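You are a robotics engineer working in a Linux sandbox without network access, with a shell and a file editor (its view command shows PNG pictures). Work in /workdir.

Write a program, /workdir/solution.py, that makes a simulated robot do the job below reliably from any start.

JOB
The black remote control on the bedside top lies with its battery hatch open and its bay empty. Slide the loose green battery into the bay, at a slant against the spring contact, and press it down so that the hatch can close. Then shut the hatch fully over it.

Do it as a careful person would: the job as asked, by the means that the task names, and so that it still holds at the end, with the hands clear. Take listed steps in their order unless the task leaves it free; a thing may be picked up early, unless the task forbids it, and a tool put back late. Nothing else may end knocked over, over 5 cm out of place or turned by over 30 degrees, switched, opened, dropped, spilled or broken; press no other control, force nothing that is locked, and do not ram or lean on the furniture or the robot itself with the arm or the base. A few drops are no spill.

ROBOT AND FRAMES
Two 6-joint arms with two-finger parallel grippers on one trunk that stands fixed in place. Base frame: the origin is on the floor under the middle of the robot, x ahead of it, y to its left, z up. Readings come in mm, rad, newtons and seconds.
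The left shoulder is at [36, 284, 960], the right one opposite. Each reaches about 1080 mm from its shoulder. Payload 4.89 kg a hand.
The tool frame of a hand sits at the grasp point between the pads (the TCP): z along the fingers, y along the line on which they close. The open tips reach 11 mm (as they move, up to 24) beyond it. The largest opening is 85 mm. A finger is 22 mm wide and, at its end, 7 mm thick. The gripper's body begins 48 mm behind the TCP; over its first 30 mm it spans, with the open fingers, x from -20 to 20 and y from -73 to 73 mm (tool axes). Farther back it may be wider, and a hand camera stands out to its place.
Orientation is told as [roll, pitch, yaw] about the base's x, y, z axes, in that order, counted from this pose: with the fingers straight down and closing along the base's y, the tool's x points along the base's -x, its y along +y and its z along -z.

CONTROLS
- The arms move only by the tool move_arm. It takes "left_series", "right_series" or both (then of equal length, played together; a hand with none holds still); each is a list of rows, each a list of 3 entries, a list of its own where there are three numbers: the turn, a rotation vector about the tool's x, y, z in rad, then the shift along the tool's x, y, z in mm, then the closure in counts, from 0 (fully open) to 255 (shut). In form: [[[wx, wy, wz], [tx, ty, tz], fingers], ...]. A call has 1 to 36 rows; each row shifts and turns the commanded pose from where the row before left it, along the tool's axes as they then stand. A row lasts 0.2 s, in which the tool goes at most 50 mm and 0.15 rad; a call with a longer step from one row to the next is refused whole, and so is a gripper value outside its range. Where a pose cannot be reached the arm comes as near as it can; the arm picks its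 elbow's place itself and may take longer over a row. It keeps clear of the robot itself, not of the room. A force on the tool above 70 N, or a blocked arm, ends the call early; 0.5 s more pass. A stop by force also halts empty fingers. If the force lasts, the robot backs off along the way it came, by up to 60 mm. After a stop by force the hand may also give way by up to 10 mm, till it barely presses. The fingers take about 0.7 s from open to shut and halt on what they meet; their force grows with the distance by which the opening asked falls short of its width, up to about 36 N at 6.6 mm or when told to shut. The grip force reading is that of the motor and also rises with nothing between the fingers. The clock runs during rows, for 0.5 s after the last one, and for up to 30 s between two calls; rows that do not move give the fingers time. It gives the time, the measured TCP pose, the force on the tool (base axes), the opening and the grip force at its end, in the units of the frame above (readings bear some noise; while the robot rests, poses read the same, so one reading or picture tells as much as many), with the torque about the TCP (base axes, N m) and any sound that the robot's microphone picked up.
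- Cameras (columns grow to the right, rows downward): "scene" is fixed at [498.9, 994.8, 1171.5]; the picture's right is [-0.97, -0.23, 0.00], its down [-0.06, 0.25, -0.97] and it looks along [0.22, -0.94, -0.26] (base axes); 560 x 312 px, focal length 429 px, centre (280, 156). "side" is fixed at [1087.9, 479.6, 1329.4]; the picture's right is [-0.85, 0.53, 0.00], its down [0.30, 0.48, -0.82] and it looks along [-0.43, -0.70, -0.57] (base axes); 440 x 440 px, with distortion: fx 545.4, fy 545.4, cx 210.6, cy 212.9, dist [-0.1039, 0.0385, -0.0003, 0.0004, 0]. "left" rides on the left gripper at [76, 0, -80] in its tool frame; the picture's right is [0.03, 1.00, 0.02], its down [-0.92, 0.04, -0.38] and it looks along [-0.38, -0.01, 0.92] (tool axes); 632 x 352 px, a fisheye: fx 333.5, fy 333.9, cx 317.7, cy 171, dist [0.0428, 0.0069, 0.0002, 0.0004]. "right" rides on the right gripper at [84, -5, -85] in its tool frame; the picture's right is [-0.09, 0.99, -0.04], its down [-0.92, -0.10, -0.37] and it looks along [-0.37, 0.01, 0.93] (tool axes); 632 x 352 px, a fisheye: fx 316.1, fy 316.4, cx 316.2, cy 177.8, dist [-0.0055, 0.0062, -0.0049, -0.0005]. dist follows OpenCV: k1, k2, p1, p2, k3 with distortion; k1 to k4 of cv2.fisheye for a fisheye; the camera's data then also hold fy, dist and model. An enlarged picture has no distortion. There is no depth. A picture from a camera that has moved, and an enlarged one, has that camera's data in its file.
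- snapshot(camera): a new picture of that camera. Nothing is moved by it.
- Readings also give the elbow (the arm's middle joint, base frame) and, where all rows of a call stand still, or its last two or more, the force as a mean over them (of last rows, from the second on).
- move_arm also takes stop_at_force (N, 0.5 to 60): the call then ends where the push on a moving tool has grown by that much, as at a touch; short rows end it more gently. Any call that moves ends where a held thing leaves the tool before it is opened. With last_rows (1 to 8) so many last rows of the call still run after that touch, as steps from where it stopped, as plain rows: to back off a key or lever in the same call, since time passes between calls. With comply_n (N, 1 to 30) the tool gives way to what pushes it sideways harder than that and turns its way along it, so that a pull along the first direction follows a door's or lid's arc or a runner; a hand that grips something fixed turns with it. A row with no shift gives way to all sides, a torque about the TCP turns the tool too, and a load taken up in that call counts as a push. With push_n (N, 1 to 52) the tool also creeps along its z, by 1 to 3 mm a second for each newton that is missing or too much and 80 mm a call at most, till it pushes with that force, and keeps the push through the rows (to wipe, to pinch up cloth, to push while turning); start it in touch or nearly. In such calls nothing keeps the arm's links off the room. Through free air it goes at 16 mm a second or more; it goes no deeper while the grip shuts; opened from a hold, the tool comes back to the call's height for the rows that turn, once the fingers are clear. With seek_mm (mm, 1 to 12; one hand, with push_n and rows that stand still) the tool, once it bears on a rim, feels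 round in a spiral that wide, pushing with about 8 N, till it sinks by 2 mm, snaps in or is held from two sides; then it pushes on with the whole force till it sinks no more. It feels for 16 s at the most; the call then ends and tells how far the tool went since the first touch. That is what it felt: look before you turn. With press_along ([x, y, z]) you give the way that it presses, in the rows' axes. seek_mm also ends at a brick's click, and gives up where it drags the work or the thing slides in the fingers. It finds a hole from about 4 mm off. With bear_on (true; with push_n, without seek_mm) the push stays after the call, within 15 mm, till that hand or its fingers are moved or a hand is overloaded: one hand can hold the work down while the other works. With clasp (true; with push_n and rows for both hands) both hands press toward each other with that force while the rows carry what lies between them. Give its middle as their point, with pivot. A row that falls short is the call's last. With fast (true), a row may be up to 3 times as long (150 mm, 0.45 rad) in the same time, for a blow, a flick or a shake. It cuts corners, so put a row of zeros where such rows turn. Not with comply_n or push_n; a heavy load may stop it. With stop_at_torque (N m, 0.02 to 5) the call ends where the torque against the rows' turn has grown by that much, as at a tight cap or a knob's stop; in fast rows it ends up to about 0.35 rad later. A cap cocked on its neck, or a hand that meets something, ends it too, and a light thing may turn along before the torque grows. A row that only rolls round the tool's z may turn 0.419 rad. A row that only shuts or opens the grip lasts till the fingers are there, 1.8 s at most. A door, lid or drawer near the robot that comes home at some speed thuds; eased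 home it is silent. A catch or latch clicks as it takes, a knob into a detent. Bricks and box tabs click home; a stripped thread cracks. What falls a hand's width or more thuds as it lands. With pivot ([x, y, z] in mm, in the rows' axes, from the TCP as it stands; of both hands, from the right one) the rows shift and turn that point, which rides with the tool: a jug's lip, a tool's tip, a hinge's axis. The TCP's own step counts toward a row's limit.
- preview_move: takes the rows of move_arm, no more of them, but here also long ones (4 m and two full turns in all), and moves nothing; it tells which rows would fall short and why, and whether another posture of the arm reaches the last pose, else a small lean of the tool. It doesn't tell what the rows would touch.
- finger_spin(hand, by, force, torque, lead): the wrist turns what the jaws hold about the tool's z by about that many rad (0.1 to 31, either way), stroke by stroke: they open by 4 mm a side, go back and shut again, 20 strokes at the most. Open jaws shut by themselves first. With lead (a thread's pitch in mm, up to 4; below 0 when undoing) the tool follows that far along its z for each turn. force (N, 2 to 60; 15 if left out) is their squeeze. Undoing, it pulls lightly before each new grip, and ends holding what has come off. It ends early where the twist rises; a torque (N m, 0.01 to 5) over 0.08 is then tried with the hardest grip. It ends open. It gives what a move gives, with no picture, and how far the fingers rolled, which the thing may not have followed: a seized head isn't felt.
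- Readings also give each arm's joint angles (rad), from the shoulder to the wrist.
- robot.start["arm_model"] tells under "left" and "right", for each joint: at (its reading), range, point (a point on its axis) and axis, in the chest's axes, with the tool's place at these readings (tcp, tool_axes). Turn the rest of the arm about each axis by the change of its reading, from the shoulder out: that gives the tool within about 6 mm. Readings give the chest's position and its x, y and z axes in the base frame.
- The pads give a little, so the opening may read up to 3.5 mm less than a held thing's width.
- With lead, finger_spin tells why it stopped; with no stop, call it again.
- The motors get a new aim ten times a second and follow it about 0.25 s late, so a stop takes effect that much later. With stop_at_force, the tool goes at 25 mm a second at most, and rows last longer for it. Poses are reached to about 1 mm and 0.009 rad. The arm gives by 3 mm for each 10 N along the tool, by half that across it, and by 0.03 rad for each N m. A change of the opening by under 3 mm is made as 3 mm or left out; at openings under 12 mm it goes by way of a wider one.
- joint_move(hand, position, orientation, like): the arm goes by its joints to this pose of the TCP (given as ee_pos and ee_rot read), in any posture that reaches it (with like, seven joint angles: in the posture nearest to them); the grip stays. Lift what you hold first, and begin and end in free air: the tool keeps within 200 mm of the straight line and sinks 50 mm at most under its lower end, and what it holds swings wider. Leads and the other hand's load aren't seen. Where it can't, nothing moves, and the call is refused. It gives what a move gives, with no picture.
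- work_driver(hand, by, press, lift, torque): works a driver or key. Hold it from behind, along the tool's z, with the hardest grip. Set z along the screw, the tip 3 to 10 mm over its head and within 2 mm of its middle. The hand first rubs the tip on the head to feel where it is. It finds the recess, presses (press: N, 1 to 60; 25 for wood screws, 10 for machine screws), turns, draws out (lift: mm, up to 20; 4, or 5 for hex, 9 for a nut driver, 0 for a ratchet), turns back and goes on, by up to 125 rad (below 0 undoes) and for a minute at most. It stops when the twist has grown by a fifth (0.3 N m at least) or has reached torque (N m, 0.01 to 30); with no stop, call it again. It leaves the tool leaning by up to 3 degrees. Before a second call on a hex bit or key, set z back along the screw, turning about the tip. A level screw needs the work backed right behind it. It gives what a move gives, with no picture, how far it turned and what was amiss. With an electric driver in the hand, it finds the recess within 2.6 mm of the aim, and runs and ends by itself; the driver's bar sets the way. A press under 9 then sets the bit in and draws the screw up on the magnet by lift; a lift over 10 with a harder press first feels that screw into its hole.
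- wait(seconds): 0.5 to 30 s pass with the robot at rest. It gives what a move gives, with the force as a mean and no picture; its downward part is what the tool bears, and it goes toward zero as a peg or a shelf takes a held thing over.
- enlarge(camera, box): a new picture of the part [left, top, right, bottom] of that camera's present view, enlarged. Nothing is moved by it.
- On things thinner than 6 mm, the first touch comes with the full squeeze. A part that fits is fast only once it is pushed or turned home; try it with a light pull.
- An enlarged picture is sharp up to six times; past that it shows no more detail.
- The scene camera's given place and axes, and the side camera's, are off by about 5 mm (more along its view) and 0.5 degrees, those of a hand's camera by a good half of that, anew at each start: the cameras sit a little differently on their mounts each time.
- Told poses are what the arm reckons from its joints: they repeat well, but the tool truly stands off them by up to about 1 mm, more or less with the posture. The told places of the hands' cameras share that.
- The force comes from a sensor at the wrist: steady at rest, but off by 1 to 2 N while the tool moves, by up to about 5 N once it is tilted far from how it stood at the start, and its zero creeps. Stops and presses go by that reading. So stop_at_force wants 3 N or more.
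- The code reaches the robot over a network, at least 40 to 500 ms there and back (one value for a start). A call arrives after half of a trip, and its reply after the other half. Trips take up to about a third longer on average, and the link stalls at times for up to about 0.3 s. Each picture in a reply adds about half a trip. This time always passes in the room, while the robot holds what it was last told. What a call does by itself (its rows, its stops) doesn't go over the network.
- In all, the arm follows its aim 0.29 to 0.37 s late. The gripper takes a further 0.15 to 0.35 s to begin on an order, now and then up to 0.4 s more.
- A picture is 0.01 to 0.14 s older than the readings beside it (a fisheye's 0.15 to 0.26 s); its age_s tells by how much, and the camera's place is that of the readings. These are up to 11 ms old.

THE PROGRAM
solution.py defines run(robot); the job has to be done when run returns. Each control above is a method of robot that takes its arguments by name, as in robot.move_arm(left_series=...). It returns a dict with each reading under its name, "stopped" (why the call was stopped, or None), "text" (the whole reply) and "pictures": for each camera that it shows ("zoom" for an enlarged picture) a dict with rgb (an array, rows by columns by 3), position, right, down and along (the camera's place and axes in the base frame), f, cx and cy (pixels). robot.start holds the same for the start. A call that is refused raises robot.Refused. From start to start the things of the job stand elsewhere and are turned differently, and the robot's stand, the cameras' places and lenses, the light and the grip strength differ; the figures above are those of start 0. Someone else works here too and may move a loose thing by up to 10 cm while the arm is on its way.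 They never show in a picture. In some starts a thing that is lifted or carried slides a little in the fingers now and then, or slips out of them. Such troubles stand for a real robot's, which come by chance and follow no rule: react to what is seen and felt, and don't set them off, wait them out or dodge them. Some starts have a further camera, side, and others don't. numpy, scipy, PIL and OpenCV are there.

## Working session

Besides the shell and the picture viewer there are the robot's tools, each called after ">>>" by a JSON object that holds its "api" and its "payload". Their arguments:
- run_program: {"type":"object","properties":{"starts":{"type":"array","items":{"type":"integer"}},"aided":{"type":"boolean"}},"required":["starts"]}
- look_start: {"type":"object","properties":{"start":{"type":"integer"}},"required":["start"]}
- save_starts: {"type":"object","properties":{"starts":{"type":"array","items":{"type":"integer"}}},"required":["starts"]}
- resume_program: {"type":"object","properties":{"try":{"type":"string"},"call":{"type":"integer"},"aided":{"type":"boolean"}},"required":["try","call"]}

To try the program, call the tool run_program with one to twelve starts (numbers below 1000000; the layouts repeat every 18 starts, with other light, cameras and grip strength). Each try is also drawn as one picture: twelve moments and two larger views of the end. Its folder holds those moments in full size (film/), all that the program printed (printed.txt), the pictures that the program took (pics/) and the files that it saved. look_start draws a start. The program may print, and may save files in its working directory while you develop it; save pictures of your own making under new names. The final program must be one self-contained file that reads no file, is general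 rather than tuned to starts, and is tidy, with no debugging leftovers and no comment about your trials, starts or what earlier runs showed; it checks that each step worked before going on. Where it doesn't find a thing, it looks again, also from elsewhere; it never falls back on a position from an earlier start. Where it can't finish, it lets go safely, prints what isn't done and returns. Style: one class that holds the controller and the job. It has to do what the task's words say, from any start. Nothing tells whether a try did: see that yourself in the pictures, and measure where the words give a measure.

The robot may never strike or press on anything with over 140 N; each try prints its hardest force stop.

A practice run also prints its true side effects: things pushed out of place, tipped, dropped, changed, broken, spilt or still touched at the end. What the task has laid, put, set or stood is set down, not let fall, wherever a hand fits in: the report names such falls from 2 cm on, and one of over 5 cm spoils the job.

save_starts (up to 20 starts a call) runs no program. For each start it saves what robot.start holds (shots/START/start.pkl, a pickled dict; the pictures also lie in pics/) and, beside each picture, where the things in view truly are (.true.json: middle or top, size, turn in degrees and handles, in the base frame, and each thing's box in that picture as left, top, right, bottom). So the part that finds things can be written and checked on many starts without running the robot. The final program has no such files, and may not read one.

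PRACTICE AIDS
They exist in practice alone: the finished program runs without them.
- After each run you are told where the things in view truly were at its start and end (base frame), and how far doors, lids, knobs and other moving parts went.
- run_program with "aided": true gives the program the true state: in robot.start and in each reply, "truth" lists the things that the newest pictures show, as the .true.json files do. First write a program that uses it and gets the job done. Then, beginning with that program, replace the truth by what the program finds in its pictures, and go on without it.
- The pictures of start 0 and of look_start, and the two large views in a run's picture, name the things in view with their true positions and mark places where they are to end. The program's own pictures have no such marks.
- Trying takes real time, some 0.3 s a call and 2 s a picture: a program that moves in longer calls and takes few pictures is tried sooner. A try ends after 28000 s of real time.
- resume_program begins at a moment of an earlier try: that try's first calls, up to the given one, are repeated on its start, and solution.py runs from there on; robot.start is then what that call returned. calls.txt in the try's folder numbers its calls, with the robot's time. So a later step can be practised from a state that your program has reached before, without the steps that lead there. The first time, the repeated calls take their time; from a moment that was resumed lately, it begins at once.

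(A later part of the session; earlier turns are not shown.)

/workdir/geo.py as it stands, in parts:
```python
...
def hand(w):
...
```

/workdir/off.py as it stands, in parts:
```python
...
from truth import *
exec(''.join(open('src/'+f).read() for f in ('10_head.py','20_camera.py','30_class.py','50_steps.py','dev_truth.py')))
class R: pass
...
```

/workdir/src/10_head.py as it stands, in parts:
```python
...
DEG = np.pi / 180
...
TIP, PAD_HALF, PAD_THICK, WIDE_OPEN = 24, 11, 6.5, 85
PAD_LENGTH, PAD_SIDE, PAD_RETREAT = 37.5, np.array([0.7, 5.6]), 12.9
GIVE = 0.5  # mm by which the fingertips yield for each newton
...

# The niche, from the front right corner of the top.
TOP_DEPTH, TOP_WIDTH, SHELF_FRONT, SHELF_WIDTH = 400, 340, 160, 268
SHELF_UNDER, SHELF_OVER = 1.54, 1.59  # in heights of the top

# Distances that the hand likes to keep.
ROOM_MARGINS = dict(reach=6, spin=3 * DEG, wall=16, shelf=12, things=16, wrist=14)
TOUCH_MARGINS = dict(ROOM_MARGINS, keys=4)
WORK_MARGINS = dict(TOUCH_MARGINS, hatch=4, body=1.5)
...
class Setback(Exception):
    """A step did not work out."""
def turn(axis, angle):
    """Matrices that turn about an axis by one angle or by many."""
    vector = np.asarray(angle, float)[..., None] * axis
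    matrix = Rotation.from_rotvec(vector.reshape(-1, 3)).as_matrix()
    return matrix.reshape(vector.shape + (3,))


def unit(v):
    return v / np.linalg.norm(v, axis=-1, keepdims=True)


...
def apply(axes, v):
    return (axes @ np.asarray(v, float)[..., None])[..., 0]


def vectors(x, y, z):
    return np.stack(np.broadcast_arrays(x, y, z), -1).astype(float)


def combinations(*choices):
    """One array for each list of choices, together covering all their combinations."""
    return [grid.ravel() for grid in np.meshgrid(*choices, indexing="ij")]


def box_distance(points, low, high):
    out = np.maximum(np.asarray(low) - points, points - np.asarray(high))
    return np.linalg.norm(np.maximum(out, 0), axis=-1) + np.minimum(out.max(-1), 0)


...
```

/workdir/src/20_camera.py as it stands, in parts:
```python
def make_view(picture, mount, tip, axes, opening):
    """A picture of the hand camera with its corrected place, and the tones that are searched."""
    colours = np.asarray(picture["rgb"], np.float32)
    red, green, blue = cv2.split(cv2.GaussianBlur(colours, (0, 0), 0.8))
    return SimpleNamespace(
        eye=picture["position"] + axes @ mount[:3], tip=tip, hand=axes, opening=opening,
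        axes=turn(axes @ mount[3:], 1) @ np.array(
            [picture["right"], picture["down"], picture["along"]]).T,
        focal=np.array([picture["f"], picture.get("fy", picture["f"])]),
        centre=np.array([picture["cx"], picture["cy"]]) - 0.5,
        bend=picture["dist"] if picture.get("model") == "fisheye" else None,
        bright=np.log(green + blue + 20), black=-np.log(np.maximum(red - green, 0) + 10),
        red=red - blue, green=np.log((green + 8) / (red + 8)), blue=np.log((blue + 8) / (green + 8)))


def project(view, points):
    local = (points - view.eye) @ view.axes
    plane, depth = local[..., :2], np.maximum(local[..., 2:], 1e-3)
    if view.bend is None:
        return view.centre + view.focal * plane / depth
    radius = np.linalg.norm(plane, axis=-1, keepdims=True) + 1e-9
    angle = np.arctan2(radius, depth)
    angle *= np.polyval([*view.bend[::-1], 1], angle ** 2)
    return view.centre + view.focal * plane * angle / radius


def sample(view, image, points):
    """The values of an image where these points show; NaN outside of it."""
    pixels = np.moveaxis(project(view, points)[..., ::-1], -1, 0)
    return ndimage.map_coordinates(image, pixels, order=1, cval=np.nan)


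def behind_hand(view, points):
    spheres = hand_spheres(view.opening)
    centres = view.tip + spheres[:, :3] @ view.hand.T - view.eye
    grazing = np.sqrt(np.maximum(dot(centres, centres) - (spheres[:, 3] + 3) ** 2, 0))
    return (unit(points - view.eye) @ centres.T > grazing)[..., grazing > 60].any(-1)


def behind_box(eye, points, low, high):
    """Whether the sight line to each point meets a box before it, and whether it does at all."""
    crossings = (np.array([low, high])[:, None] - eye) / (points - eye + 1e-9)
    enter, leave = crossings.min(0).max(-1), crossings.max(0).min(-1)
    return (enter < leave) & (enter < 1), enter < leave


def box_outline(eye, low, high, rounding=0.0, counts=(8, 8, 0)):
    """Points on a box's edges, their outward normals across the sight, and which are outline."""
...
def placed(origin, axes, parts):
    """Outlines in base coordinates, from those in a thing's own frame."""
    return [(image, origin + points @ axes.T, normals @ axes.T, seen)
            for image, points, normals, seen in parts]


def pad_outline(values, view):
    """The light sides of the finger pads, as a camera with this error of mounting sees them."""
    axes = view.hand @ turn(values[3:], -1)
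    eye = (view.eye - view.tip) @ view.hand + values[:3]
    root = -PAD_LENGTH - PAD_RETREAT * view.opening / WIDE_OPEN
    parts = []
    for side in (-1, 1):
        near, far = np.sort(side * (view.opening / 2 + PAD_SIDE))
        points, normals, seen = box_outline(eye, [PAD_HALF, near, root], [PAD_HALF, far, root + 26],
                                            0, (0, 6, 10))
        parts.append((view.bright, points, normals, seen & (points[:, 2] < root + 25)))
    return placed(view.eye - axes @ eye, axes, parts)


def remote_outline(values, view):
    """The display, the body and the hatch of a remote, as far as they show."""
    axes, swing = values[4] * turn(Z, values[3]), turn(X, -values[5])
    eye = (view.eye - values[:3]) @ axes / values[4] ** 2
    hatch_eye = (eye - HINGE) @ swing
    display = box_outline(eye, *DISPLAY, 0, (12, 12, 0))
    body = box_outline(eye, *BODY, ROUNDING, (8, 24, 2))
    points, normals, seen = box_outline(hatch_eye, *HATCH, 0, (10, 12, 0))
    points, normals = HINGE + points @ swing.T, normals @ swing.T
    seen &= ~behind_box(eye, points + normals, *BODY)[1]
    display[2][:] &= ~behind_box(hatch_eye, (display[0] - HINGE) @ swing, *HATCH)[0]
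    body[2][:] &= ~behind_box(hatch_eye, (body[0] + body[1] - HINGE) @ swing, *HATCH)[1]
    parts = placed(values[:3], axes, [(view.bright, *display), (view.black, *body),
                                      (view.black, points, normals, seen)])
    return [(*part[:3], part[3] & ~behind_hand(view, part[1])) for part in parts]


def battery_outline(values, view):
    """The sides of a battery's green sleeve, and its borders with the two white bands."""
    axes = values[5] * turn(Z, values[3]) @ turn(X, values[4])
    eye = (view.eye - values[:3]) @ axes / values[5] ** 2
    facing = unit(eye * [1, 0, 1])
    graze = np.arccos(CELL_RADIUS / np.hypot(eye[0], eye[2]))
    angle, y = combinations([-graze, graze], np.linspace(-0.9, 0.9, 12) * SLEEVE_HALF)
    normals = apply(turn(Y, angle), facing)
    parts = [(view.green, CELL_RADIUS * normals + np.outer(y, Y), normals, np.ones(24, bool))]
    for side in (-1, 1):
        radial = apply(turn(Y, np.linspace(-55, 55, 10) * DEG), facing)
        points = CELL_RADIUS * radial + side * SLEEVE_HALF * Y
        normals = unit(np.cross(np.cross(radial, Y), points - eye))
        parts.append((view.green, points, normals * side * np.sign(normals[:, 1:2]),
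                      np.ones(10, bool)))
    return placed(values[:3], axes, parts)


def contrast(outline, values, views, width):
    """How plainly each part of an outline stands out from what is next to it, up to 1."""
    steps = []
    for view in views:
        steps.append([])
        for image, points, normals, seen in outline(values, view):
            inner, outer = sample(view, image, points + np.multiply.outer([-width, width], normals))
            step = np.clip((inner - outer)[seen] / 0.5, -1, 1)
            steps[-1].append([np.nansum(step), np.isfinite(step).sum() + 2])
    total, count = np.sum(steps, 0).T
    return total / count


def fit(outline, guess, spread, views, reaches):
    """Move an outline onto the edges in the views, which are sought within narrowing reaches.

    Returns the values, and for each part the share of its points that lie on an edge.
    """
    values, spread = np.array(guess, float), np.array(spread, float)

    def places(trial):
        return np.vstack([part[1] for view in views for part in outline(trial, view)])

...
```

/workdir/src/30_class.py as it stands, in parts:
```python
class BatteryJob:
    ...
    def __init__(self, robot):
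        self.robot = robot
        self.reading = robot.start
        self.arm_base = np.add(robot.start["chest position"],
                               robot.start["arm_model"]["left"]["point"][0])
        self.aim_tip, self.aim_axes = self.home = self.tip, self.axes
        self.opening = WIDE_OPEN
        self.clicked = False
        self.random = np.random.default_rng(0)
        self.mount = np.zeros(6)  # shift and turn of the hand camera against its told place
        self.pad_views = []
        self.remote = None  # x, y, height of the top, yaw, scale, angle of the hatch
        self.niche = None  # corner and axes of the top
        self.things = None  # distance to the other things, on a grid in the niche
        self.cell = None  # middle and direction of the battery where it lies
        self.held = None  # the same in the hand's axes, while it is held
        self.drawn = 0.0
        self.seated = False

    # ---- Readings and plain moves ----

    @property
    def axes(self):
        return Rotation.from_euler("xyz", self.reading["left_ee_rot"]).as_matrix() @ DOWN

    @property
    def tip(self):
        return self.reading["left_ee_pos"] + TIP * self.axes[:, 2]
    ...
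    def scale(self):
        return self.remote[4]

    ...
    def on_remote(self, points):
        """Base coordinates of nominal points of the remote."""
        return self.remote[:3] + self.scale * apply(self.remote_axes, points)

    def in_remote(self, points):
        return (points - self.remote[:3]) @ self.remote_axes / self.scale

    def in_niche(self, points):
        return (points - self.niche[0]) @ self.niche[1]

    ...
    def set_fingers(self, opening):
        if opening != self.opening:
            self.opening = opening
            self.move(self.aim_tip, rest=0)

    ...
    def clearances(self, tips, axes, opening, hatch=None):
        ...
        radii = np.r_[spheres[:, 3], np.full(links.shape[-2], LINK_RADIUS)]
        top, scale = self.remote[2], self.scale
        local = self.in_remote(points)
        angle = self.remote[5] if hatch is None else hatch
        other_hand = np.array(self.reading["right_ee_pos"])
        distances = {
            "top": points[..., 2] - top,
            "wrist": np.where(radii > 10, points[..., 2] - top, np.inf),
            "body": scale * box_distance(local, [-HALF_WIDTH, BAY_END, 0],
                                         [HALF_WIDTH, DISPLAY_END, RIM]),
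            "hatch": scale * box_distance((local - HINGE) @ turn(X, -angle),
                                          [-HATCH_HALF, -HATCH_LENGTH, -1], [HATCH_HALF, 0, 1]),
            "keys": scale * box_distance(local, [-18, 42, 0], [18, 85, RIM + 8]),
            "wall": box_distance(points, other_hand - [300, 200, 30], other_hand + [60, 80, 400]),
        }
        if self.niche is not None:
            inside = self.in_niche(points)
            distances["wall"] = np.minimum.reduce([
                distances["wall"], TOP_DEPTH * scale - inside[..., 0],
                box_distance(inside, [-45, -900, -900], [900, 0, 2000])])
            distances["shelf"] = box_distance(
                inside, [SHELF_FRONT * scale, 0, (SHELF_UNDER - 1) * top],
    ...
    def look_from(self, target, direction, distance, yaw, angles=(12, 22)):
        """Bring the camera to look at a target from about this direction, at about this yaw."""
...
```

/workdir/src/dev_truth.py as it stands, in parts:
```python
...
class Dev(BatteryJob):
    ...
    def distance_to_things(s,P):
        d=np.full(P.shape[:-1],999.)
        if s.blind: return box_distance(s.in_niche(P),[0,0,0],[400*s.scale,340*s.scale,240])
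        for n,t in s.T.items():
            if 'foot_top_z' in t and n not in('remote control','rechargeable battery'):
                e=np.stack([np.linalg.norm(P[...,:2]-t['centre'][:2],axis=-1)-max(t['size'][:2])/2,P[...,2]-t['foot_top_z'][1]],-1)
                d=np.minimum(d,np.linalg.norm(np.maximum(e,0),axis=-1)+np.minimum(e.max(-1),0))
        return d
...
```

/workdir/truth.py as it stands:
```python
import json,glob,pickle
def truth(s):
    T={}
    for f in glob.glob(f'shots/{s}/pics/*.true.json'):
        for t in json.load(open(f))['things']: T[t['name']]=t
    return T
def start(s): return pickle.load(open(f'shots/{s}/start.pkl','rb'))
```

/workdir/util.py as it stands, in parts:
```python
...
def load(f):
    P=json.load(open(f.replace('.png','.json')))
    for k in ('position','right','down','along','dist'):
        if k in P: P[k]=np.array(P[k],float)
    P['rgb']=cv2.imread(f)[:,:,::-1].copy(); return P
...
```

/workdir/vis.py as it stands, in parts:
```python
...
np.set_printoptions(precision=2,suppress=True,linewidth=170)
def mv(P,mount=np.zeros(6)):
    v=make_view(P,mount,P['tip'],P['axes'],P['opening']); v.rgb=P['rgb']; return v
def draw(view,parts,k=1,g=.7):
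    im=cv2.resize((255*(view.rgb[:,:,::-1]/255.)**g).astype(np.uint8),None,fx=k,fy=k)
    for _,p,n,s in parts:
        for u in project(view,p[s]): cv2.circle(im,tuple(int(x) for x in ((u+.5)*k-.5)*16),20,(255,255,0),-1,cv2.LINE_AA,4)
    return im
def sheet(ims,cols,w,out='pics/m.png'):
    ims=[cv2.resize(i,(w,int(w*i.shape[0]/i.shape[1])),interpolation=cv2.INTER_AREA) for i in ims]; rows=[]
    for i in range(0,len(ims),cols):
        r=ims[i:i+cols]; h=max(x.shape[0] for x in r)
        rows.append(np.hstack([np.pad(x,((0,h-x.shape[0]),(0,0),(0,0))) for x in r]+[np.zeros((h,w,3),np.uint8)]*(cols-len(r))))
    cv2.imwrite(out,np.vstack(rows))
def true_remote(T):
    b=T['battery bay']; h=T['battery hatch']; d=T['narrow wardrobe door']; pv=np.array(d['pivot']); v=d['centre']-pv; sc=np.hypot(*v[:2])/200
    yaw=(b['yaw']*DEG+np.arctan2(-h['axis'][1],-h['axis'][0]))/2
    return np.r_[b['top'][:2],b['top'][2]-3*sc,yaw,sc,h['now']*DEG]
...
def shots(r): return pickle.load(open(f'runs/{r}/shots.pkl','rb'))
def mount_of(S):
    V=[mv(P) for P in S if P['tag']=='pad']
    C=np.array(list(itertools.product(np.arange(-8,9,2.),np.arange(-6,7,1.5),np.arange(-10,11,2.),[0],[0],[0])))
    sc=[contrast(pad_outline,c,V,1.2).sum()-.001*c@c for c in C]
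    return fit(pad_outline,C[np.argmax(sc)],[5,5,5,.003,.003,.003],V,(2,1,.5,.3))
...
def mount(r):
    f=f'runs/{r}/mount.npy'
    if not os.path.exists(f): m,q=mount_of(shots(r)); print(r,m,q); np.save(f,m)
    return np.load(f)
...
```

View /workdir/pics/m.png

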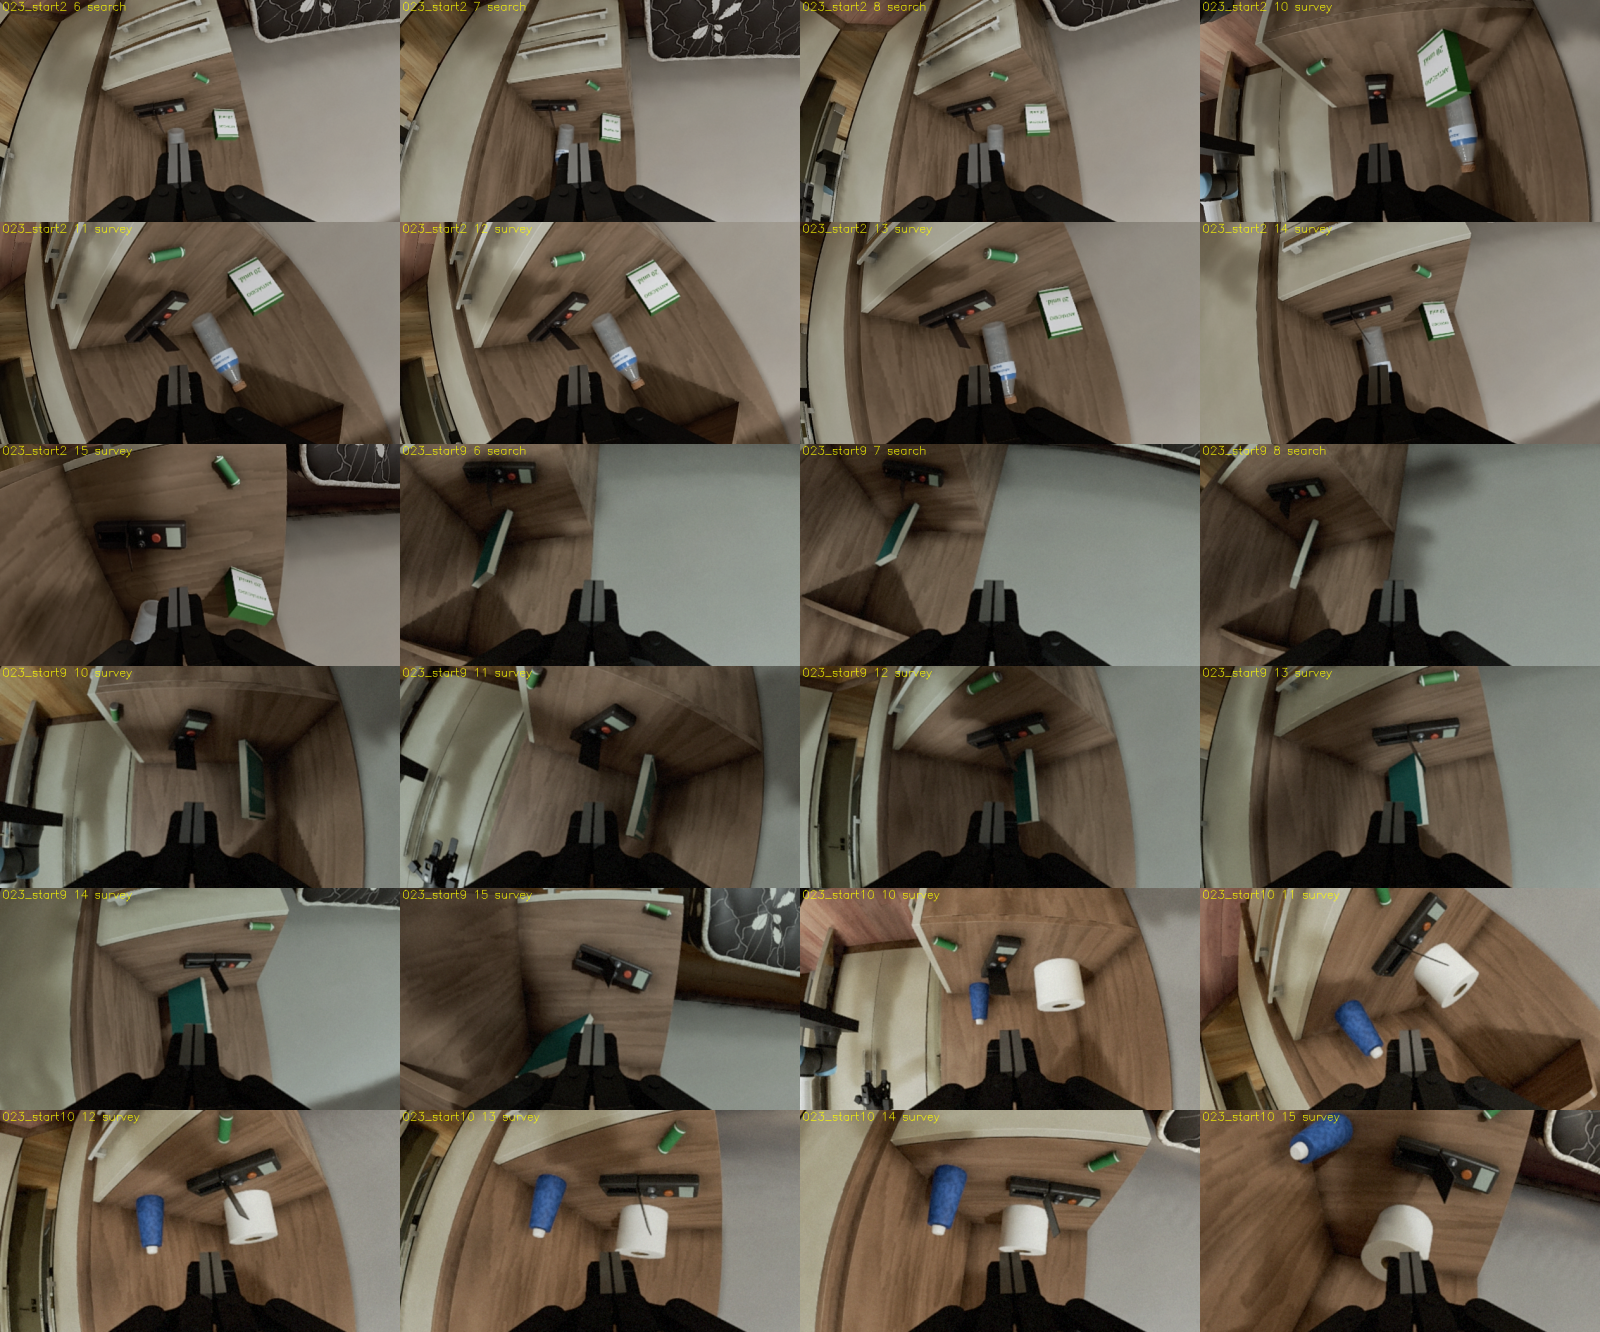

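```bash
cd /workdir && python - <<'E'
h=open('src/10_head.py').read()
a=h.index('PAD_LENGTH, PAD_SIDE'); b=h.index('# The niche, from')
h=h[:a]+'''PAD_STRIP = np.array([[11.9, 0.7, -38.3], [11.9, 5.6, -12.0]])  # light side of a shut finger
PAD_RETREAT = 12.9  # by which the fingertips draw back when wide open
GIVE = 0.5  # mm by which the fingertips yield for each newton

# The battery and the remote.
CELL_LENGTH, CELL_RADIUS, NUB = 50.5, 7.0, 1.2
SLEEVE_BORDERS = (19.25, 21.2, 22.9)  # green to white to green to metal, from the middle
BAY_END, DISPLAY_END, HALF_WIDTH, RIM, ROUNDING = -35.0, 123.0, 22.7, 20.9, 4.2
BAY_HALF, BAY_FLOOR, SPRING_FACE = 9.4, 3.0, 25.3
BODY = np.array([[-HALF_WIDTH, BAY_END, 0], [HALF_WIDTH, DISPLAY_END, RIM]])
DISPLAY = np.array([[-17.1, 92.4, 22.2], [17.1, 114.6, 22.2]])
KEYS, POWER_KEY = np.array([[-18, 42, 0], [18, 85, 29]]), np.array([0, 76.0, 25.0])
HINGE, HATCH = np.array([0, 28.4, 21.8]), np.array([[-19.0, -68.8, -1], [19.0, 0, 1]])
HATCH_SPOT, DISPLAY_SPOT = [0, -15, RIM + 2], [0, 111, RIM]  # where a finger may rest

'''+h[b:]
open('src/10_head.py','w').write(h)

c=open('src/30_class.py').read()
a=c.index('            "body": scale'); b=c.index('            "wall": box_distance(points')
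c=c[:a]+'''            "body": scale * box_distance(local, *BODY),
            "hatch": scale * box_distance((local - HINGE) @ turn(X, -angle), *HATCH),
            "keys": scale * box_distance(local, *KEYS),
'''+c[b:]
a=c.index('        self.mount = '); b=c.index('    # ---- Readings')
c=c[:a]+'''        self.mount = np.zeros(3)  # shift of the hand camera from its told place
        self.lens = self.view_of(robot.start["pictures"]["left"])
        self.remote = None  # x, y, height of the top, yaw, scale, angle of the hatch
        self.first_spots = None  # where the remote lay before the work
        self.niche = None  # corner and axes of the top
        self.things = None  # distance to the other things, on a grid in the niche
        self.cell = None  # middle and direction of the battery where it lies
        self.held = None  # the same in the hand's axes, while it is held

'''+c[b:]
open('src/30_class.py','w').write(c)

s=open('src/20_camera.py').read()
a=s.index('def make_view'); b=s.index('def sample')
s=s[:a]+'''def make_view(picture, mount, tip, axes, opening):
    """A picture of the hand camera with its corrected place, and the tones that are searched."""
    colours = np.asarray(picture["rgb"], np.float32)
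    red, green, blue = cv2.split(cv2.GaussianBlur(colours, (0, 0), 0.8))
    return SimpleNamespace(
        eye=picture["position"] + axes @ mount, tip=tip, hand=axes, opening=opening,
        axes=np.array([picture["right"], picture["down"], picture["along"]]).T,
        focal=np.array([picture["f"], picture.get("fy", picture["f"])]),
        centre=np.array([picture["cx"], picture["cy"]]) - 0.5,
        bend=[*picture["dist"][::-1], 1] if picture.get("model") == "fisheye" else None,
        bright=np.log(green + blue + 20), black=-np.log(np.maximum(red - green, 0) + 10),
        green=np.log((green + 4) / (red + 4)), blue=np.log((blue + 4) / (green + 4)))


def project(view, points):
    local = (points - view.eye) @ view.axes
    plane, depth = local[..., :2], np.maximum(local[..., 2:], 1e-3)
    if view.bend is None:
        return view.centre + view.focal * plane / depth
    radius = np.linalg.norm(plane, axis=-1, keepdims=True) + 1e-9
    angle = np.arctan2(radius, depth)
    return view.centre + view.focal * plane * angle * np.polyval(view.bend, angle ** 2) / radius


def spots_in(view, image, size, count):
    """Directions in a wide view to the plainest bright spots of about this size in pixels."""
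    spots = cv2.GaussianBlur(image, (0, 0), size / 4) - cv2.GaussianBlur(image, (0, 0), size)
    rows, columns = np.nonzero(spots == ndimage.maximum_filter(spots, 2 * size + 1))
    plainest = np.argsort(-spots[rows, columns])[:count]
    plane = (np.c_[columns, rows][plainest] - view.centre) / view.focal + 1e-9
    angles = np.linspace(0, 1.3, 200)
    angle = np.interp(np.linalg.norm(plane, axis=1), angles * np.polyval(view.bend, angles ** 2),
                      angles)
    return np.c_[unit(plane) * np.sin(angle)[:, None], np.cos(angle)] @ view.axes.T


'''+s[b:]
a=s.index('def pad_outline'); b=s.index('def remote_outline')
s=s[:a]+'''def pad_outline(values, view):
    """The light sides of the fingers. The values are the place of the fingertips."""
    strip = PAD_STRIP + view.opening * np.array([0, 0.5, -PAD_RETREAT / WIDE_OPEN])
    parts = []
    for side in (-1, 1):
        points, normals, seen = box_outline((view.eye - values) @ view.hand,
                                            *np.sort(strip * [1, side, 1], 0), 0, (0, 6, 10))
        parts.append((view.bright, points, normals, seen & (points[:, 2] < strip[1, 2] - 1)))
    return placed(values, view.hand, parts)


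def niche_outline(values, view):
    """Where the wood borders on the pale drawer, wardrobe door and wall.

    The values are the place of the top's front right corner, its yaw and its scale.
    """
    axes = values[4] * turn(Z, values[3])
    eye = (view.eye - values[:3]) @ axes / values[4] ** 2
    parts = []
    for first, last, to_wood in NICHE_BORDERS:
        points = np.linspace(first, last, 12)
        normals = unit(np.cross(points[-1] - points[0], points - eye))
        parts.append((2 * view.green, points, normals * np.sign(normals @ to_wood)[:, None],
                      ~behind_hand(view, values[:3] + points @ axes.T)))
    return placed(values[:3], axes, parts)


'''+s[b:]
s=s.replace('''    """The display, the body and the hatch of a remote, as far as they show."""''','''    """The display, the body and the hatch of a remote, as far as they show.

    The values are its place, its yaw, its scale and the angle of its hatch.
    """''')
a=s.index('def battery_outline'); b=s.index('def fit')
s=s[:a]+'''def battery_outline(values, view):
    """The sides of a battery's green sleeve, and the borders of the bands at its ends.

    The values are its middle, its yaw, its scale and its pitch.
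    """
    axes = values[4] * turn(Z, values[3]) @ turn(X, values[5])
    eye = (view.eye - values[:3]) @ axes / values[4] ** 2
    facing = unit(eye * [1, 0, 1])
    graze = np.arccos(min(CELL_RADIUS / np.hypot(eye[0], eye[2]), 1))
    angle, y = combinations([-graze, graze], np.linspace(-17, 17, 12))
    normals = apply(turn(Y, angle), facing)
    parts = [(view.green, CELL_RADIUS * normals + np.outer(y, Y), normals, np.ones(len(y), bool))]
    angle, border = combinations(np.linspace(-55, 55, 8) * DEG, np.arange(3))
    radial = apply(turn(Y, angle), facing)
    for side in (-1, 1):
        y = NUB / 2 + side * np.take(SLEEVE_BORDERS, border)
        points = CELL_RADIUS * radial + np.outer(y, Y)
        normals = unit(np.cross(np.cross(radial, Y), points - eye))
        normals *= (side * (-1) ** border * np.sign(normals[:, 1]))[:, None]
        parts.append((view.green, points, normals, np.ones(len(y), bool)))
    return placed(values[:3], axes, parts)


def contrast(outline, values, shifts, views, width):
    """How plainly each part of an outline stands out, up to 1, for each shift of it."""
    totals, counts = 0, 0
    for view in views:
        steps = []
        for image, points, normals, seen in outline(values, view):
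            pairs = points[seen] + np.multiply.outer([-width, width], normals[seen])
            inner, outer = sample(view, image, pairs[:, None] + shifts[:, None])
            steps.append(np.clip((inner - outer) / 0.5, -1, 1))
        totals += np.array([np.nansum(step, 1) for step in steps])
        counts += np.array([np.isfinite(step).sum(1) + 2 for step in steps])
    return (totals / counts).T


def search(outline, guesses, shifts, views, width):
    """The contrast and the values of the plainest outline among all guesses and shifts."""
    scores = np.array([contrast(outline, guess, shifts, views, width).mean(1) for guess in guesses])
    guess, shift = np.unravel_index(scores.argmax(), scores.shape)
    return scores.max(), np.r_[guesses[guess][:3] + shifts[shift], guesses[guess][3:]]


def varied(values, index, choices):
    """Copies of the values, with each choice in turn for one of them."""
    return [np.r_[values[:index], choice, values[index + 1:]] for choice in choices]


def grid(x, y, z, step):
    """Shifts of up to these amounts either way."""
    return vectors(*combinations(*[np.arange(-(r // step), r // step + 1) * step for r in (x, y, z)]))


'''+s[b:]
open('src/20_camera.py','w').write(s)
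h=open('src/10_head.py').read()
h=h.replace("SHELF_UNDER, SHELF_OVER = 1.54, 1.59  # in heights of the top\n","""SHELF_UNDER, SHELF_OVER = 1.54, 1.59  # in heights of the top
NICHE_BORDERS = [([0, 15, 0], [0, 160, 0], X), ([0, 180, 0], [0, 325, 0], X),
                 ([-18, 3, -10], [-18, 3, -120], -Y), ([-39, -45, -100], [-39, -45, 200], Y),
                 ([TOP_DEPTH, TOP_WIDTH, 20], [TOP_DEPTH, TOP_WIDTH, 250], -Y - X)]
""")
open('src/10_head.py','w').write(h)
v=open('vis.py').read().replace('mount=np.zeros(6)','mount=np.zeros(3)')
a=v.index('def mount_of')
v=v[:a]+'''def mount(r): return np.load(f'runs/{r}/mount.npy')[:3]+[.9,0,-.8]
RUNS=RUNS[2:]
def true_niche(T):
    d=T['narrow wardrobe door']; pv=np.array(d['pivot']); v=d['centre']-pv; sc=np.hypot(*v[:2])/200; yaw=np.arctan2(v[0],-v[1])-1.5*DEG
    c=pv+turn(Z,yaw)@[39*sc,45*sc,0]; c[2]=true_remote(T)[2]; return np.r_[c,yaw,sc]
'''
open('vis.py','w').write(v)
E
cat > t1.py <<'E'
from vis import *
ims=[]
for r in ('023_start2','023_start9','023_start10'):
    S=shots(r); Ps=[P for P in S if P['tag']=='survey']; t=true_niche(Ps[0]['truth'])
    for P in (Ps[0],Ps[3],Ps[4]): w=mv(P,mount(r)); ims.append(draw(w,niche_outline(t,w)))
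sheet(ims,3,560)
E
python t1.py
```

```text
(no output)
```

View /workdir/pics/m.png

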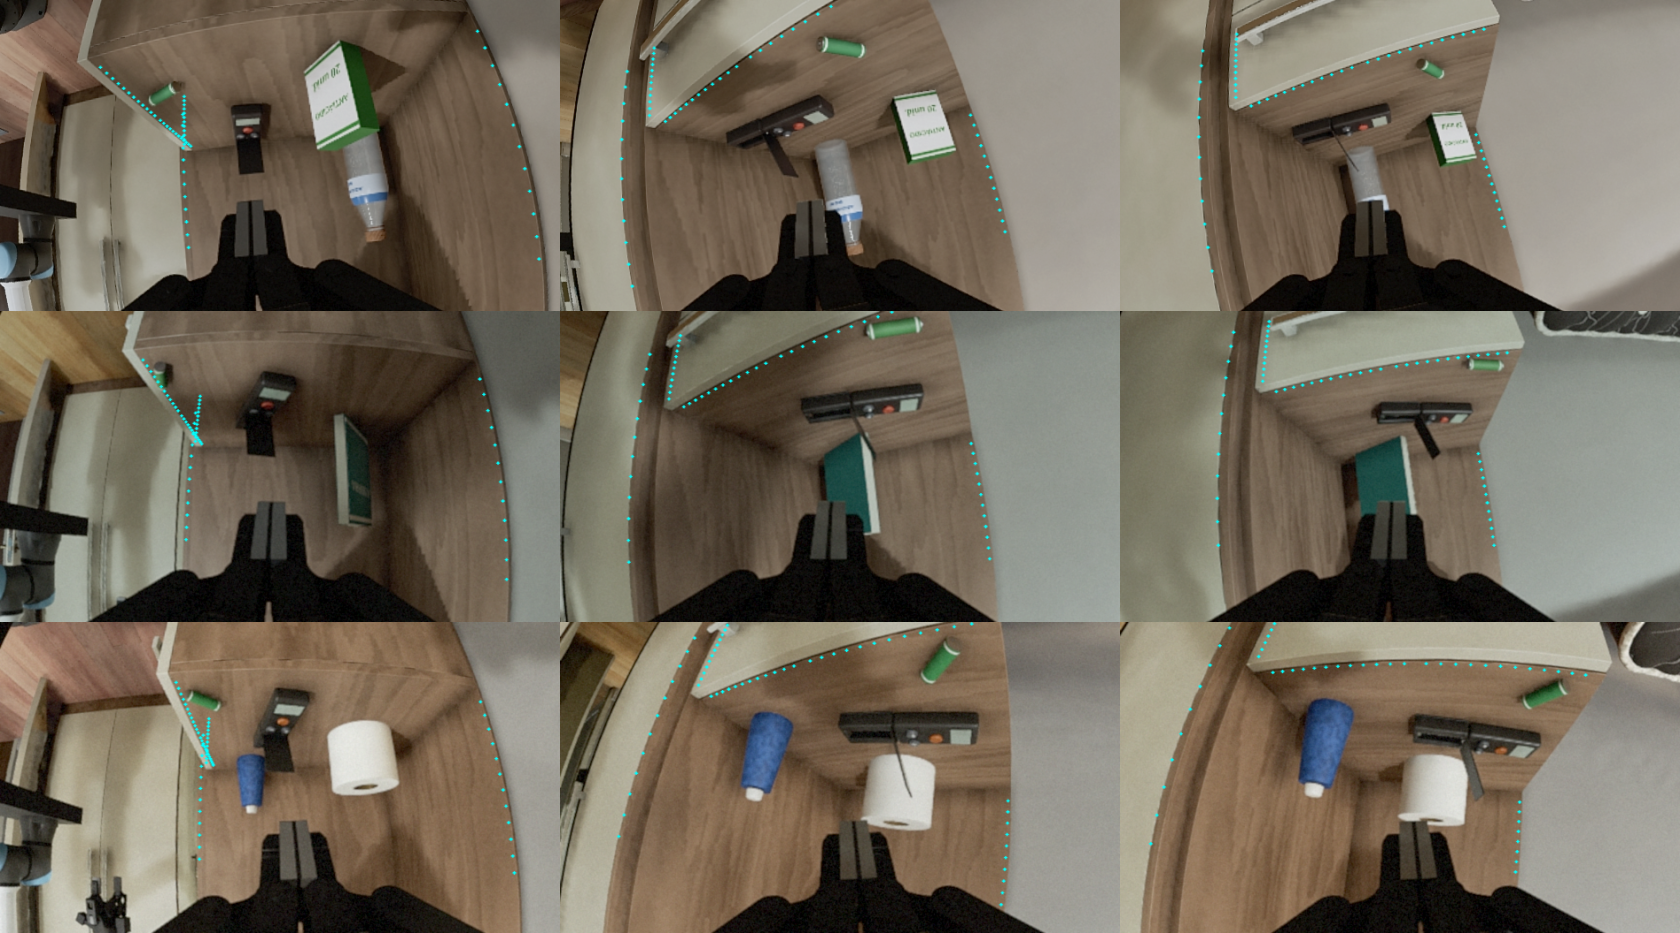

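```bash
cd /workdir && cat > t1.py <<'E'
from vis import *
import vis
def outl(v,view):
    a,b,c,d,e,f,z=v[5:]
    vis.NICHE_BORDERS=[([a,15,z],[a,160,z],X),([a,180,z],[a,325,z],X),([-20,b,-10],[-20,b,-120],-Y),([c,d,-100],[c,d,200],Y+X),([e,f,20],[e,f,250],-Y-X)]
    return niche_outline(v[:5],view)
R=[]
for r in RUNS:
    S=shots(r); Ps=[P for P in S if P['tag']=='survey']; t=true_niche(Ps[0]['truth']); V=[mv(P,mount(r)) for P in Ps]
    g=np.r_[t,-2,-10,-35,-37,400,343,0]
    v,q=fit(outl,g,[.01,.01,.01,.02,1e-5,10,10,10,10,10,10,5],V,(10,6,3,2)); print(r,'%.1f'%((v[3]-g[3])/DEG),v[5:].round(1),q); R.append(v[5:])
print(np.mean(R,0))
E
python t1.py
```

```text
015_start18 0.3 [ -3.7  -8.9 -40.1 -41.1 401.5 346.6  -1.8] [0.89 0.95 0.72 0.76 0.96]
015_start20 -0.1 [ -3.3  -6.3 -40.7 -39.6 400.9 346.7  -1. ] [0.97 0.94 0.74 0.8  0.96]
015_start24 0.1 [ -2.7  -6.  -40.7 -38.6 399.6 347.   -1.4] [0.97 0.96 0.54 0.66 0.97]
023_start2 0.2 [ -3.3  -8.7 -40.8 -41.2 402.6 343.8  -0.3] [0.94 0.96 0.61 0.67 0.94]
023_start4 0.6 [ -1.1  -5.3 -37.  -41.6 402.2 345.6  -1. ] [0.97 0.97 0.62 0.71 0.97]
023_start5 0.3 [ -2.3  -9.7 -40.7 -40.  400.7 343.4  -0.4] [0.97 0.97 0.55 0.68 0.94]
023_start7 0.0 [ -4.6 -10.  -40.6 -42.8 399.6 342.7   0.7] [0.92 0.92 0.55 0.61 0.92]
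023_start9 0.1 [ -2.8  -9.2 -38.4 -42.9 401.3 345.2  -1.7] [0.97 0.85 0.43 0.55 0.95]
023_start10 0.3 [ -3.4 -11.9 -41.3 -39.7 402.9 344.   -0.9] [0.97 0.96 0.7  0.82 0.96]
[ -3.03  -8.45 -40.03 -40.83 401.25 345.    -0.87]
```

```bash
cd /workdir && python - <<'E'
h=open('src/10_head.py').read()
a=h.index('NICHE_BORDERS'); b=h.index('# Distances that the hand')
h=h[:a]+'''NICHE_BORDERS = [  # two ends of a line, and the side of it on which the wood lies
    ([-3, 15, -1], [-3, 160, -1], X), ([-3, 180, -1], [-3, 325, -1], X),
    ([-20, -8, -10], [-20, -8, -120], -Y), ([-40, -41, -100], [-40, -41, 200], X + Y),
    ([401, 345, 20], [401, 345, 250], -X - Y)]
TALLEST_THING, VOXEL = 260, 8

'''+h[b:]
open('src/10_head.py','w').write(h)
s=open('src/20_camera.py').read()
s=s.replace("""    angle, border = combinations(np.linspace(-55, 55, 8) * DEG, np.arange(3))
""","""    angle, border = combinations(np.linspace(-55, 55, 8) * DEG, [0] if view.bend else [0, 1, 2])
""")
open('src/20_camera.py','w').write(s)
E
cat > src/40_seeing.py <<'E'
    # ---- Seeing ----

    def view_of(self, picture):
        return make_view(picture, self.mount, self.tip, self.axes, self.reading["left_grip_width"])

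    def wide_view(self):
        self.reading = self.robot.snapshot(camera="left")
        return self.view_of(self.reading["pictures"]["left"])

    def close_view(self, points):
        """An enlarged picture of these points, or a wide one if they are out of sight."""
        lens = self.lens
        pixels = project(lens, lens.tip + (points - self.tip) @ self.axes @ lens.hand.T)
        box = np.clip([pixels.min(0) - 16, pixels.max(0) + 16], 0, lens.bright.shape[::-1])
        try:
            self.reading = self.robot.enlarge(camera="left", box=box.astype(int).ravel().tolist())
        except self.robot.Refused:
            return self.wide_view()
        return self.view_of(self.reading["pictures"]["zoom"])

    def remote_view(self):
        corners = vectors(*combinations([-28, 28], [BAY_END - 10, DISPLAY_END + 8], [0, RIM]))
        edge = HINGE + apply(turn(X, -self.remote[5]), vectors([-22, 22], HATCH[0, 1], 0))
        return self.close_view(self.on_remote(np.vstack([corners, edge])))

    def calibrate_camera(self):
        """Find from the fingers how the camera sits on the hand, and tell whether that worked."""
        views = []
        for opening, sides in ((WIDE_OPEN, [-1]), (WIDE_OPEN, [1]), (0, [-1, 1])):
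            self.set_fingers(opening)
            side, y, z = combinations(sides, [0, 10], [0, -42])
            pad = vectors(PAD_HALF, side * (opening / 2 + y), z - PAD_RETREAT * (opening > 0))
            views.append(self.close_view(self.tip + pad @ self.axes.T))
        guess = search(pad_outline, [self.tip], grid(9, 9, 10.5, 1.5), views, 1.2)[1]
        tip, shares = fit(pad_outline, guess, [5, 5, 5], views, (2, 1, 0.5))
        if shares.min() > 0.65:
            self.mount = self.mount + (self.tip - tip) @ self.axes
        return shares.min() > 0.65

    def spot_remote(self, views):
        """Seek the remote behind the reddest spots of wide views, and tell whether it is there."""
        known = self.remote is not None
        height, scale, hatch = self.remote[[2, 4, 5]] if known else (690, 1, 107 * DEG)
        rises = np.zeros(1) if known else np.arange(-170, 171, 5)
        found = []
        for view in views:
            for ray in spots_in(view, -view.green, 10, 5):
                key = view.eye + ray * (height + POWER_KEY[2] - view.eye[2]) / ray[2]
                guesses = [np.r_[key - scale * turn(Z, yaw) @ POWER_KEY, yaw, scale, hatch]
                           for yaw in np.arange(-49, 50, 7) * DEG]
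                if ray[2] < -0.2:
                    found.append(search(remote_outline, guesses, np.outer(rises, ray / ray[2]),
                                        views, 4))
        for _, guess in sorted(found, key=lambda entry: -entry[0])[:4]:
            values, shares = fit(remote_outline, guess, [20, 20, 20, 0.2, 0.1, 0.2], views,
                                 (6, 4, 2, 1))
            if shares[:2].min() > 0.55 and abs(values[4] - 1) < 0.18:
                self.remote = np.r_[values[:2], height, values[3], scale, hatch] if known else values
                return True
        return False

    def fit_remote(self, views):
        """Measure the remote near its expected place, and tell whether it is there."""
        guesses = varied(self.remote, 3, self.remote[3] + np.arange(-16, 17, 4) * DEG)
        guess = search(remote_outline, guesses, grid(18, 18, 0, 3), views, 2.5)[1]
        guesses = varied(guess, 5, np.arange(0, 116, 2) * DEG)
        guess = search(remote_outline, guesses, grid(1.5, 1.5, 0, 1.5), views, 1.5)[1]
        free = 1 if self.first_spots is None else 1e-4
        values, shares = fit(remote_outline, guess, [8, 8, 8 * free, 0.1, 0.1 * free, 0.15], views,
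                             (3, 2, 1, 0.5))
        self.shares = shares
        if shares[0] < 0.6 or shares[1] < 0.3:
            return False
        self.remote = values
        return True

    def measure_remote(self):
        """Measure the remote from two sides. If it is not where expected, seek it anew."""
        for attempt in range(4):
            views, wide = [], []
            for side in (-1, 1):
                self.look_from(self.on_remote([0, 44, 30]),
                               self.remote_axes @ [-0.45 - 0.15 * attempt, 0.2 + 0.35 * side, 1],
                               210 + 40 * attempt, self.remote[3] - side * 20 * DEG)
                views.append(self.remote_view())
                if attempt:
                    wide.append(self.wide_view())
            if self.fit_remote(views):
                return views
            self.spot_remote(wide)
        raise Setback("the remote is not to be seen")

    def confirm_remote(self):
        """Make sure, just before touching it, that the remote still lies where it was measured."""
        view = self.wide_view()
        points = self.on_remote(vectors(*combinations([-16, 16], np.arange(-28, 90, 6), [RIM])))
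        bare = sample(view, self.wood_in(view), points[~behind_hand(view, points)])
        if np.nansum(bare) > 4 + 0.3 * np.isfinite(bare).sum():
            raise Setback("the remote has been moved")

    def fit_niche(self, views):
        """Find the corner of the top that the remote lies on, and tell whether that worked."""
        guesses = [np.r_[self.remote[:3] - [160, 160, 0], yaw, self.scale]
                   for yaw in np.arange(-15, 16, 2.5) * DEG]
        guess = search(niche_outline, guesses, grid(160, 160, 0, 8), views, 8)[1]
        values, shares = fit(niche_outline, guess, [20, 20, 0.01, 0.1, 0.02], views, (10, 6, 3))
        self.shares = shares
        if shares.mean() > 0.5:
            self.niche = values[:3], turn(Z, values[3])
        return shares.mean() > 0.5

    def wood_in(self, view):
        """A mask of the pixels that have the colour of the top."""
        x, y = combinations(np.arange(10, TOP_DEPTH, 12), np.arange(10, TOP_WIDTH, 12))
        points = self.niche[0] + self.scale * vectors(x, y, 0) @ self.niche[1].T
        points = points[~behind_hand(view, points)]
        green, blue, bright = (np.nanmedian(sample(view, image, points))
                               for image in (view.green, view.blue, view.bright))
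        strength = view.green / green
        wood = ((strength > 0.55) & (strength < 1.7) & (np.abs(view.blue - strength * blue) < 0.16)
                & (view.bright > bright - 1.0))
        return ndimage.minimum_filter(wood, 3).astype(np.float32)

    def map_things(self, views):
        """Carve out of the niche all space through which some view shows the wood behind it."""
        size = np.array([TOP_DEPTH * self.scale, TOP_WIDTH * self.scale, TALLEST_THING])
        inside = VOXEL * np.moveaxis(np.indices((size / VOXEL).astype(int) + 1), 0, -1)
        points = self.niche[0] + inside @ self.niche[1].T
        clear, covered = 0, 0
        for view in views:
            wood = sample(view, self.wood_in(view), points)
            sight = inside - self.in_niche(view.eye) + 1e-9
            exits = ((size + 400 * Z) * (sight > 0) - inside) / sight
            behind = inside + sight * exits.min(-1, keepdims=True)
            backed = (behind[..., 0] > 2) & (behind[..., 1] < size[1] - 2)
            free = ~behind_hand(view, points)
            eye, local = self.in_remote(view.eye), self.in_remote(points)
            swing = turn(X, -self.remote[5])
            free &= ~behind_box(eye, local, BODY[0] - 5, BODY[1] + 8)[1]
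            free &= ~behind_box((eye - HINGE) @ swing, (local - HINGE) @ swing,
                                HATCH[0] - 5, HATCH[1] + 5)[1]
            clear += free & (wood > 0.9)
            covered += free & backed & (wood < 0.5)
        solid = (covered >= 2 + 3 * clear) & (inside[..., 2] > 20)
        solid = ndimage.binary_opening(solid, np.ones((2, 2, 2)))
        solid = ndimage.maximum_filter1d(solid, 5, axis=2)
        solid = np.maximum.accumulate(solid[..., ::-1], axis=2)[..., ::-1]
        solid[-1, 0, 0] = True
        self.things = VOXEL * (ndimage.distance_transform_edt(~solid) - 0.5)

    def distance_to_things(self, points):
        """Distance to the other things. Until they are mapped, they may fill the whole niche."""
        inside = self.in_niche(points)
        if self.things is None:
            return box_distance(inside, 0, [TOP_DEPTH, TOP_WIDTH * self.scale, TALLEST_THING - 20])
        near = np.clip(inside, 0, VOXEL * (np.array(self.things.shape) - 1))
        distance = ndimage.map_coordinates(self.things, np.moveaxis(near / VOXEL, -1, 0), order=1)
        return np.hypot(distance + VOXEL, np.linalg.norm(inside - near, axis=-1)) - VOXEL

E
sed -i 's/    crossings = (np.array(\[low, high\])\[:, None\] - eye) \/ (points - eye + 1e-9)/    crossings = np.array([(corner - eye) \/ (points - eye + 1e-9) for corner in (low, high)])/' src/20_camera.py
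cat > rep.py <<'E'
# replay helper: job object fed from recorded shots
from vis import *
import vis
exec(''.join(open('src/'+f).read() for f in ('30_class.py','40_seeing.py','50_steps.py')),vis.__dict__)
BatteryJob=vis.BatteryJob
class R: pass
def job():
    r=R(); r.start=start(0); return BatteryJob(r)
def views(S,r,*tags): return [mv(P,mount(r)) for P in S if P['tag'] in tags]
def err(v,t): d=(v[:6]-t)*U; d[:3]=d[:3]@turn(Z,t[3]); return d.round(1)
def topview(j,T):
    h=(j.things<0).sum(2)*VOXEL; im=cv2.applyColorMap(cv2.resize(np.clip(h,0,255).astype(np.uint8),None,fx=8,fy=8,interpolation=0),cv2.COLORMAP_INFERNO)
    for n,t in T.items():
        if 'foot_top_z' in t:
            c=j.in_niche(np.array(t['centre']))+4; b=cv2.boxPoints(((c[1],c[0]),(t['size'][1],t['size'][0]),-(t['yaw']-np.arctan2(j.niche[1][1,0],j.niche[1][0,0])/DEG)))
            cv2.polylines(im,[b.astype(int)],True,(0,255,0)); cv2.putText(im,'%s %d/%d'%(n[:9],t['foot_top_z'][1]-j.remote[2],h[min(int(c[0]/8),len(h)-1),min(int(c[1]/8),h.shape[1]-1)]),(int(c[1])-50,int(c[0])),0,.5,(255,255,255))
    return im
E
cat > t1.py <<'E'
from rep import *
ims=[];ms=[]
for r in RUNS:
    S=shots(r); j=job(); T=[P for P in S if P['tag']=='remote_z'][1]['truth']; t=true_remote(T); t0=time.time()
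    ok=j.spot_remote(views(S,r,'search')); print(r,ok,err(j.remote,t) if ok else '','%.1fs'%(time.time()-t0),end=' ')
    if not ok: j.remote=t.copy()
    V=views(S,r,'survey'); ok=j.fit_niche(V[3:5]); n=true_niche(T); print(ok,(j.niche[0]-n[:3]).round(),'%.1f'%((np.arctan2(j.niche[1][1,0],j.niche[1][0,0])-n[3])/DEG),j.shares.mean().round(2),end=' ')
    j.map_things(V+views(S,r,'search')); ims.append(topview(j,T))
    ok=j.fit_remote(views(S,r,'remote_z')[:2]); print(ok,err(j.remote,t),j.shares,'%.1fs'%(time.time()-t0))
sheet(ims,5,300)
E
python t1.py
```

```text
015_start18 True [-3.4  6.2  0.3 -0.9 -7.3 -8.1] 2.0s True [-1.  1.  0.] 0.8 0.9 True [  -2.6    5.7    3.8    0.    -4.2 -115.8] [0.96 0.46 0.86] 3.3s
015_start20 True [-0.7  0.7  0.5 -0.8 -1.8 -1.9] 2.1s True [-0.  1.  0.] 0.0 0.88 True [-0.6  0.2  1.1 -0.4 -0.5 -1.2] [0.98 0.7  0.62] 3.5s
015_start24 True [-3.8  2.1  0.2 -1.9 -2.7 -2.2] 1.8s True [-0.  2.  0.] 0.2 0.91 True [-1.3  2.2  1.  -0.6 -0.9 -1.7] [0.98 0.59 0.89] 3.1s
023_start2 True [-2.   0.2  2.7 -0.6 -2.  -1.9] 1.8s True [-1. -0.  3.] 0.6 0.91 True [-1.5  0.1  2.4  0.  -1.3 -0.8] [0.98 0.52 0.49] 3.1s
023_start4 True [-0.7  2.2  1.   0.1 -2.3 -1.7] 2.0s True [2. 0. 1.] 1.1 0.92 True [-0.5  0.6  0.2  0.  -1.2 -1.3] [0.98 0.79 0.88] 3.4s
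023_start5 True [ 2.2 -0.9  0.1  0.4 -1.3 -1.1] 1.9s True [ 2. -3.  0.] 0.6 0.89 True [ 0.3  0.3  0.4  0.2 -0.6 -1. ] [0.98 0.67 0.85] 3.1s
023_start7 True [-1.8  1.5  3.5 -0.3 -4.  -2.6] 1.8s True [-2. -1.  4.] 0.5 0.89 True [ 0.1 -0.7  0.7 -0.  -0.3 -1. ] [0.98 0.67 0.88] 3.0s
023_start9 True [ 0.2 -0.3 -1.2 -0.5 -0.6 -1.6] 2.1s True [ 1. -1. -1.] 0.2 0.9 True [-0.7  0.3  0.2 -0.4 -0.3 -1.2] [0.98 0.66 0.82] 3.3s
023_start10 True [-1.2 -0.9  2.7  0.5 -2.2 -0.9] 2.0s True [-2. -0.  3.] 0.7 0.89 True [-0.4 -1.  -0.5  0.1  0.1 -0.7] [0.98 0.91 0.85] 3.3s
```

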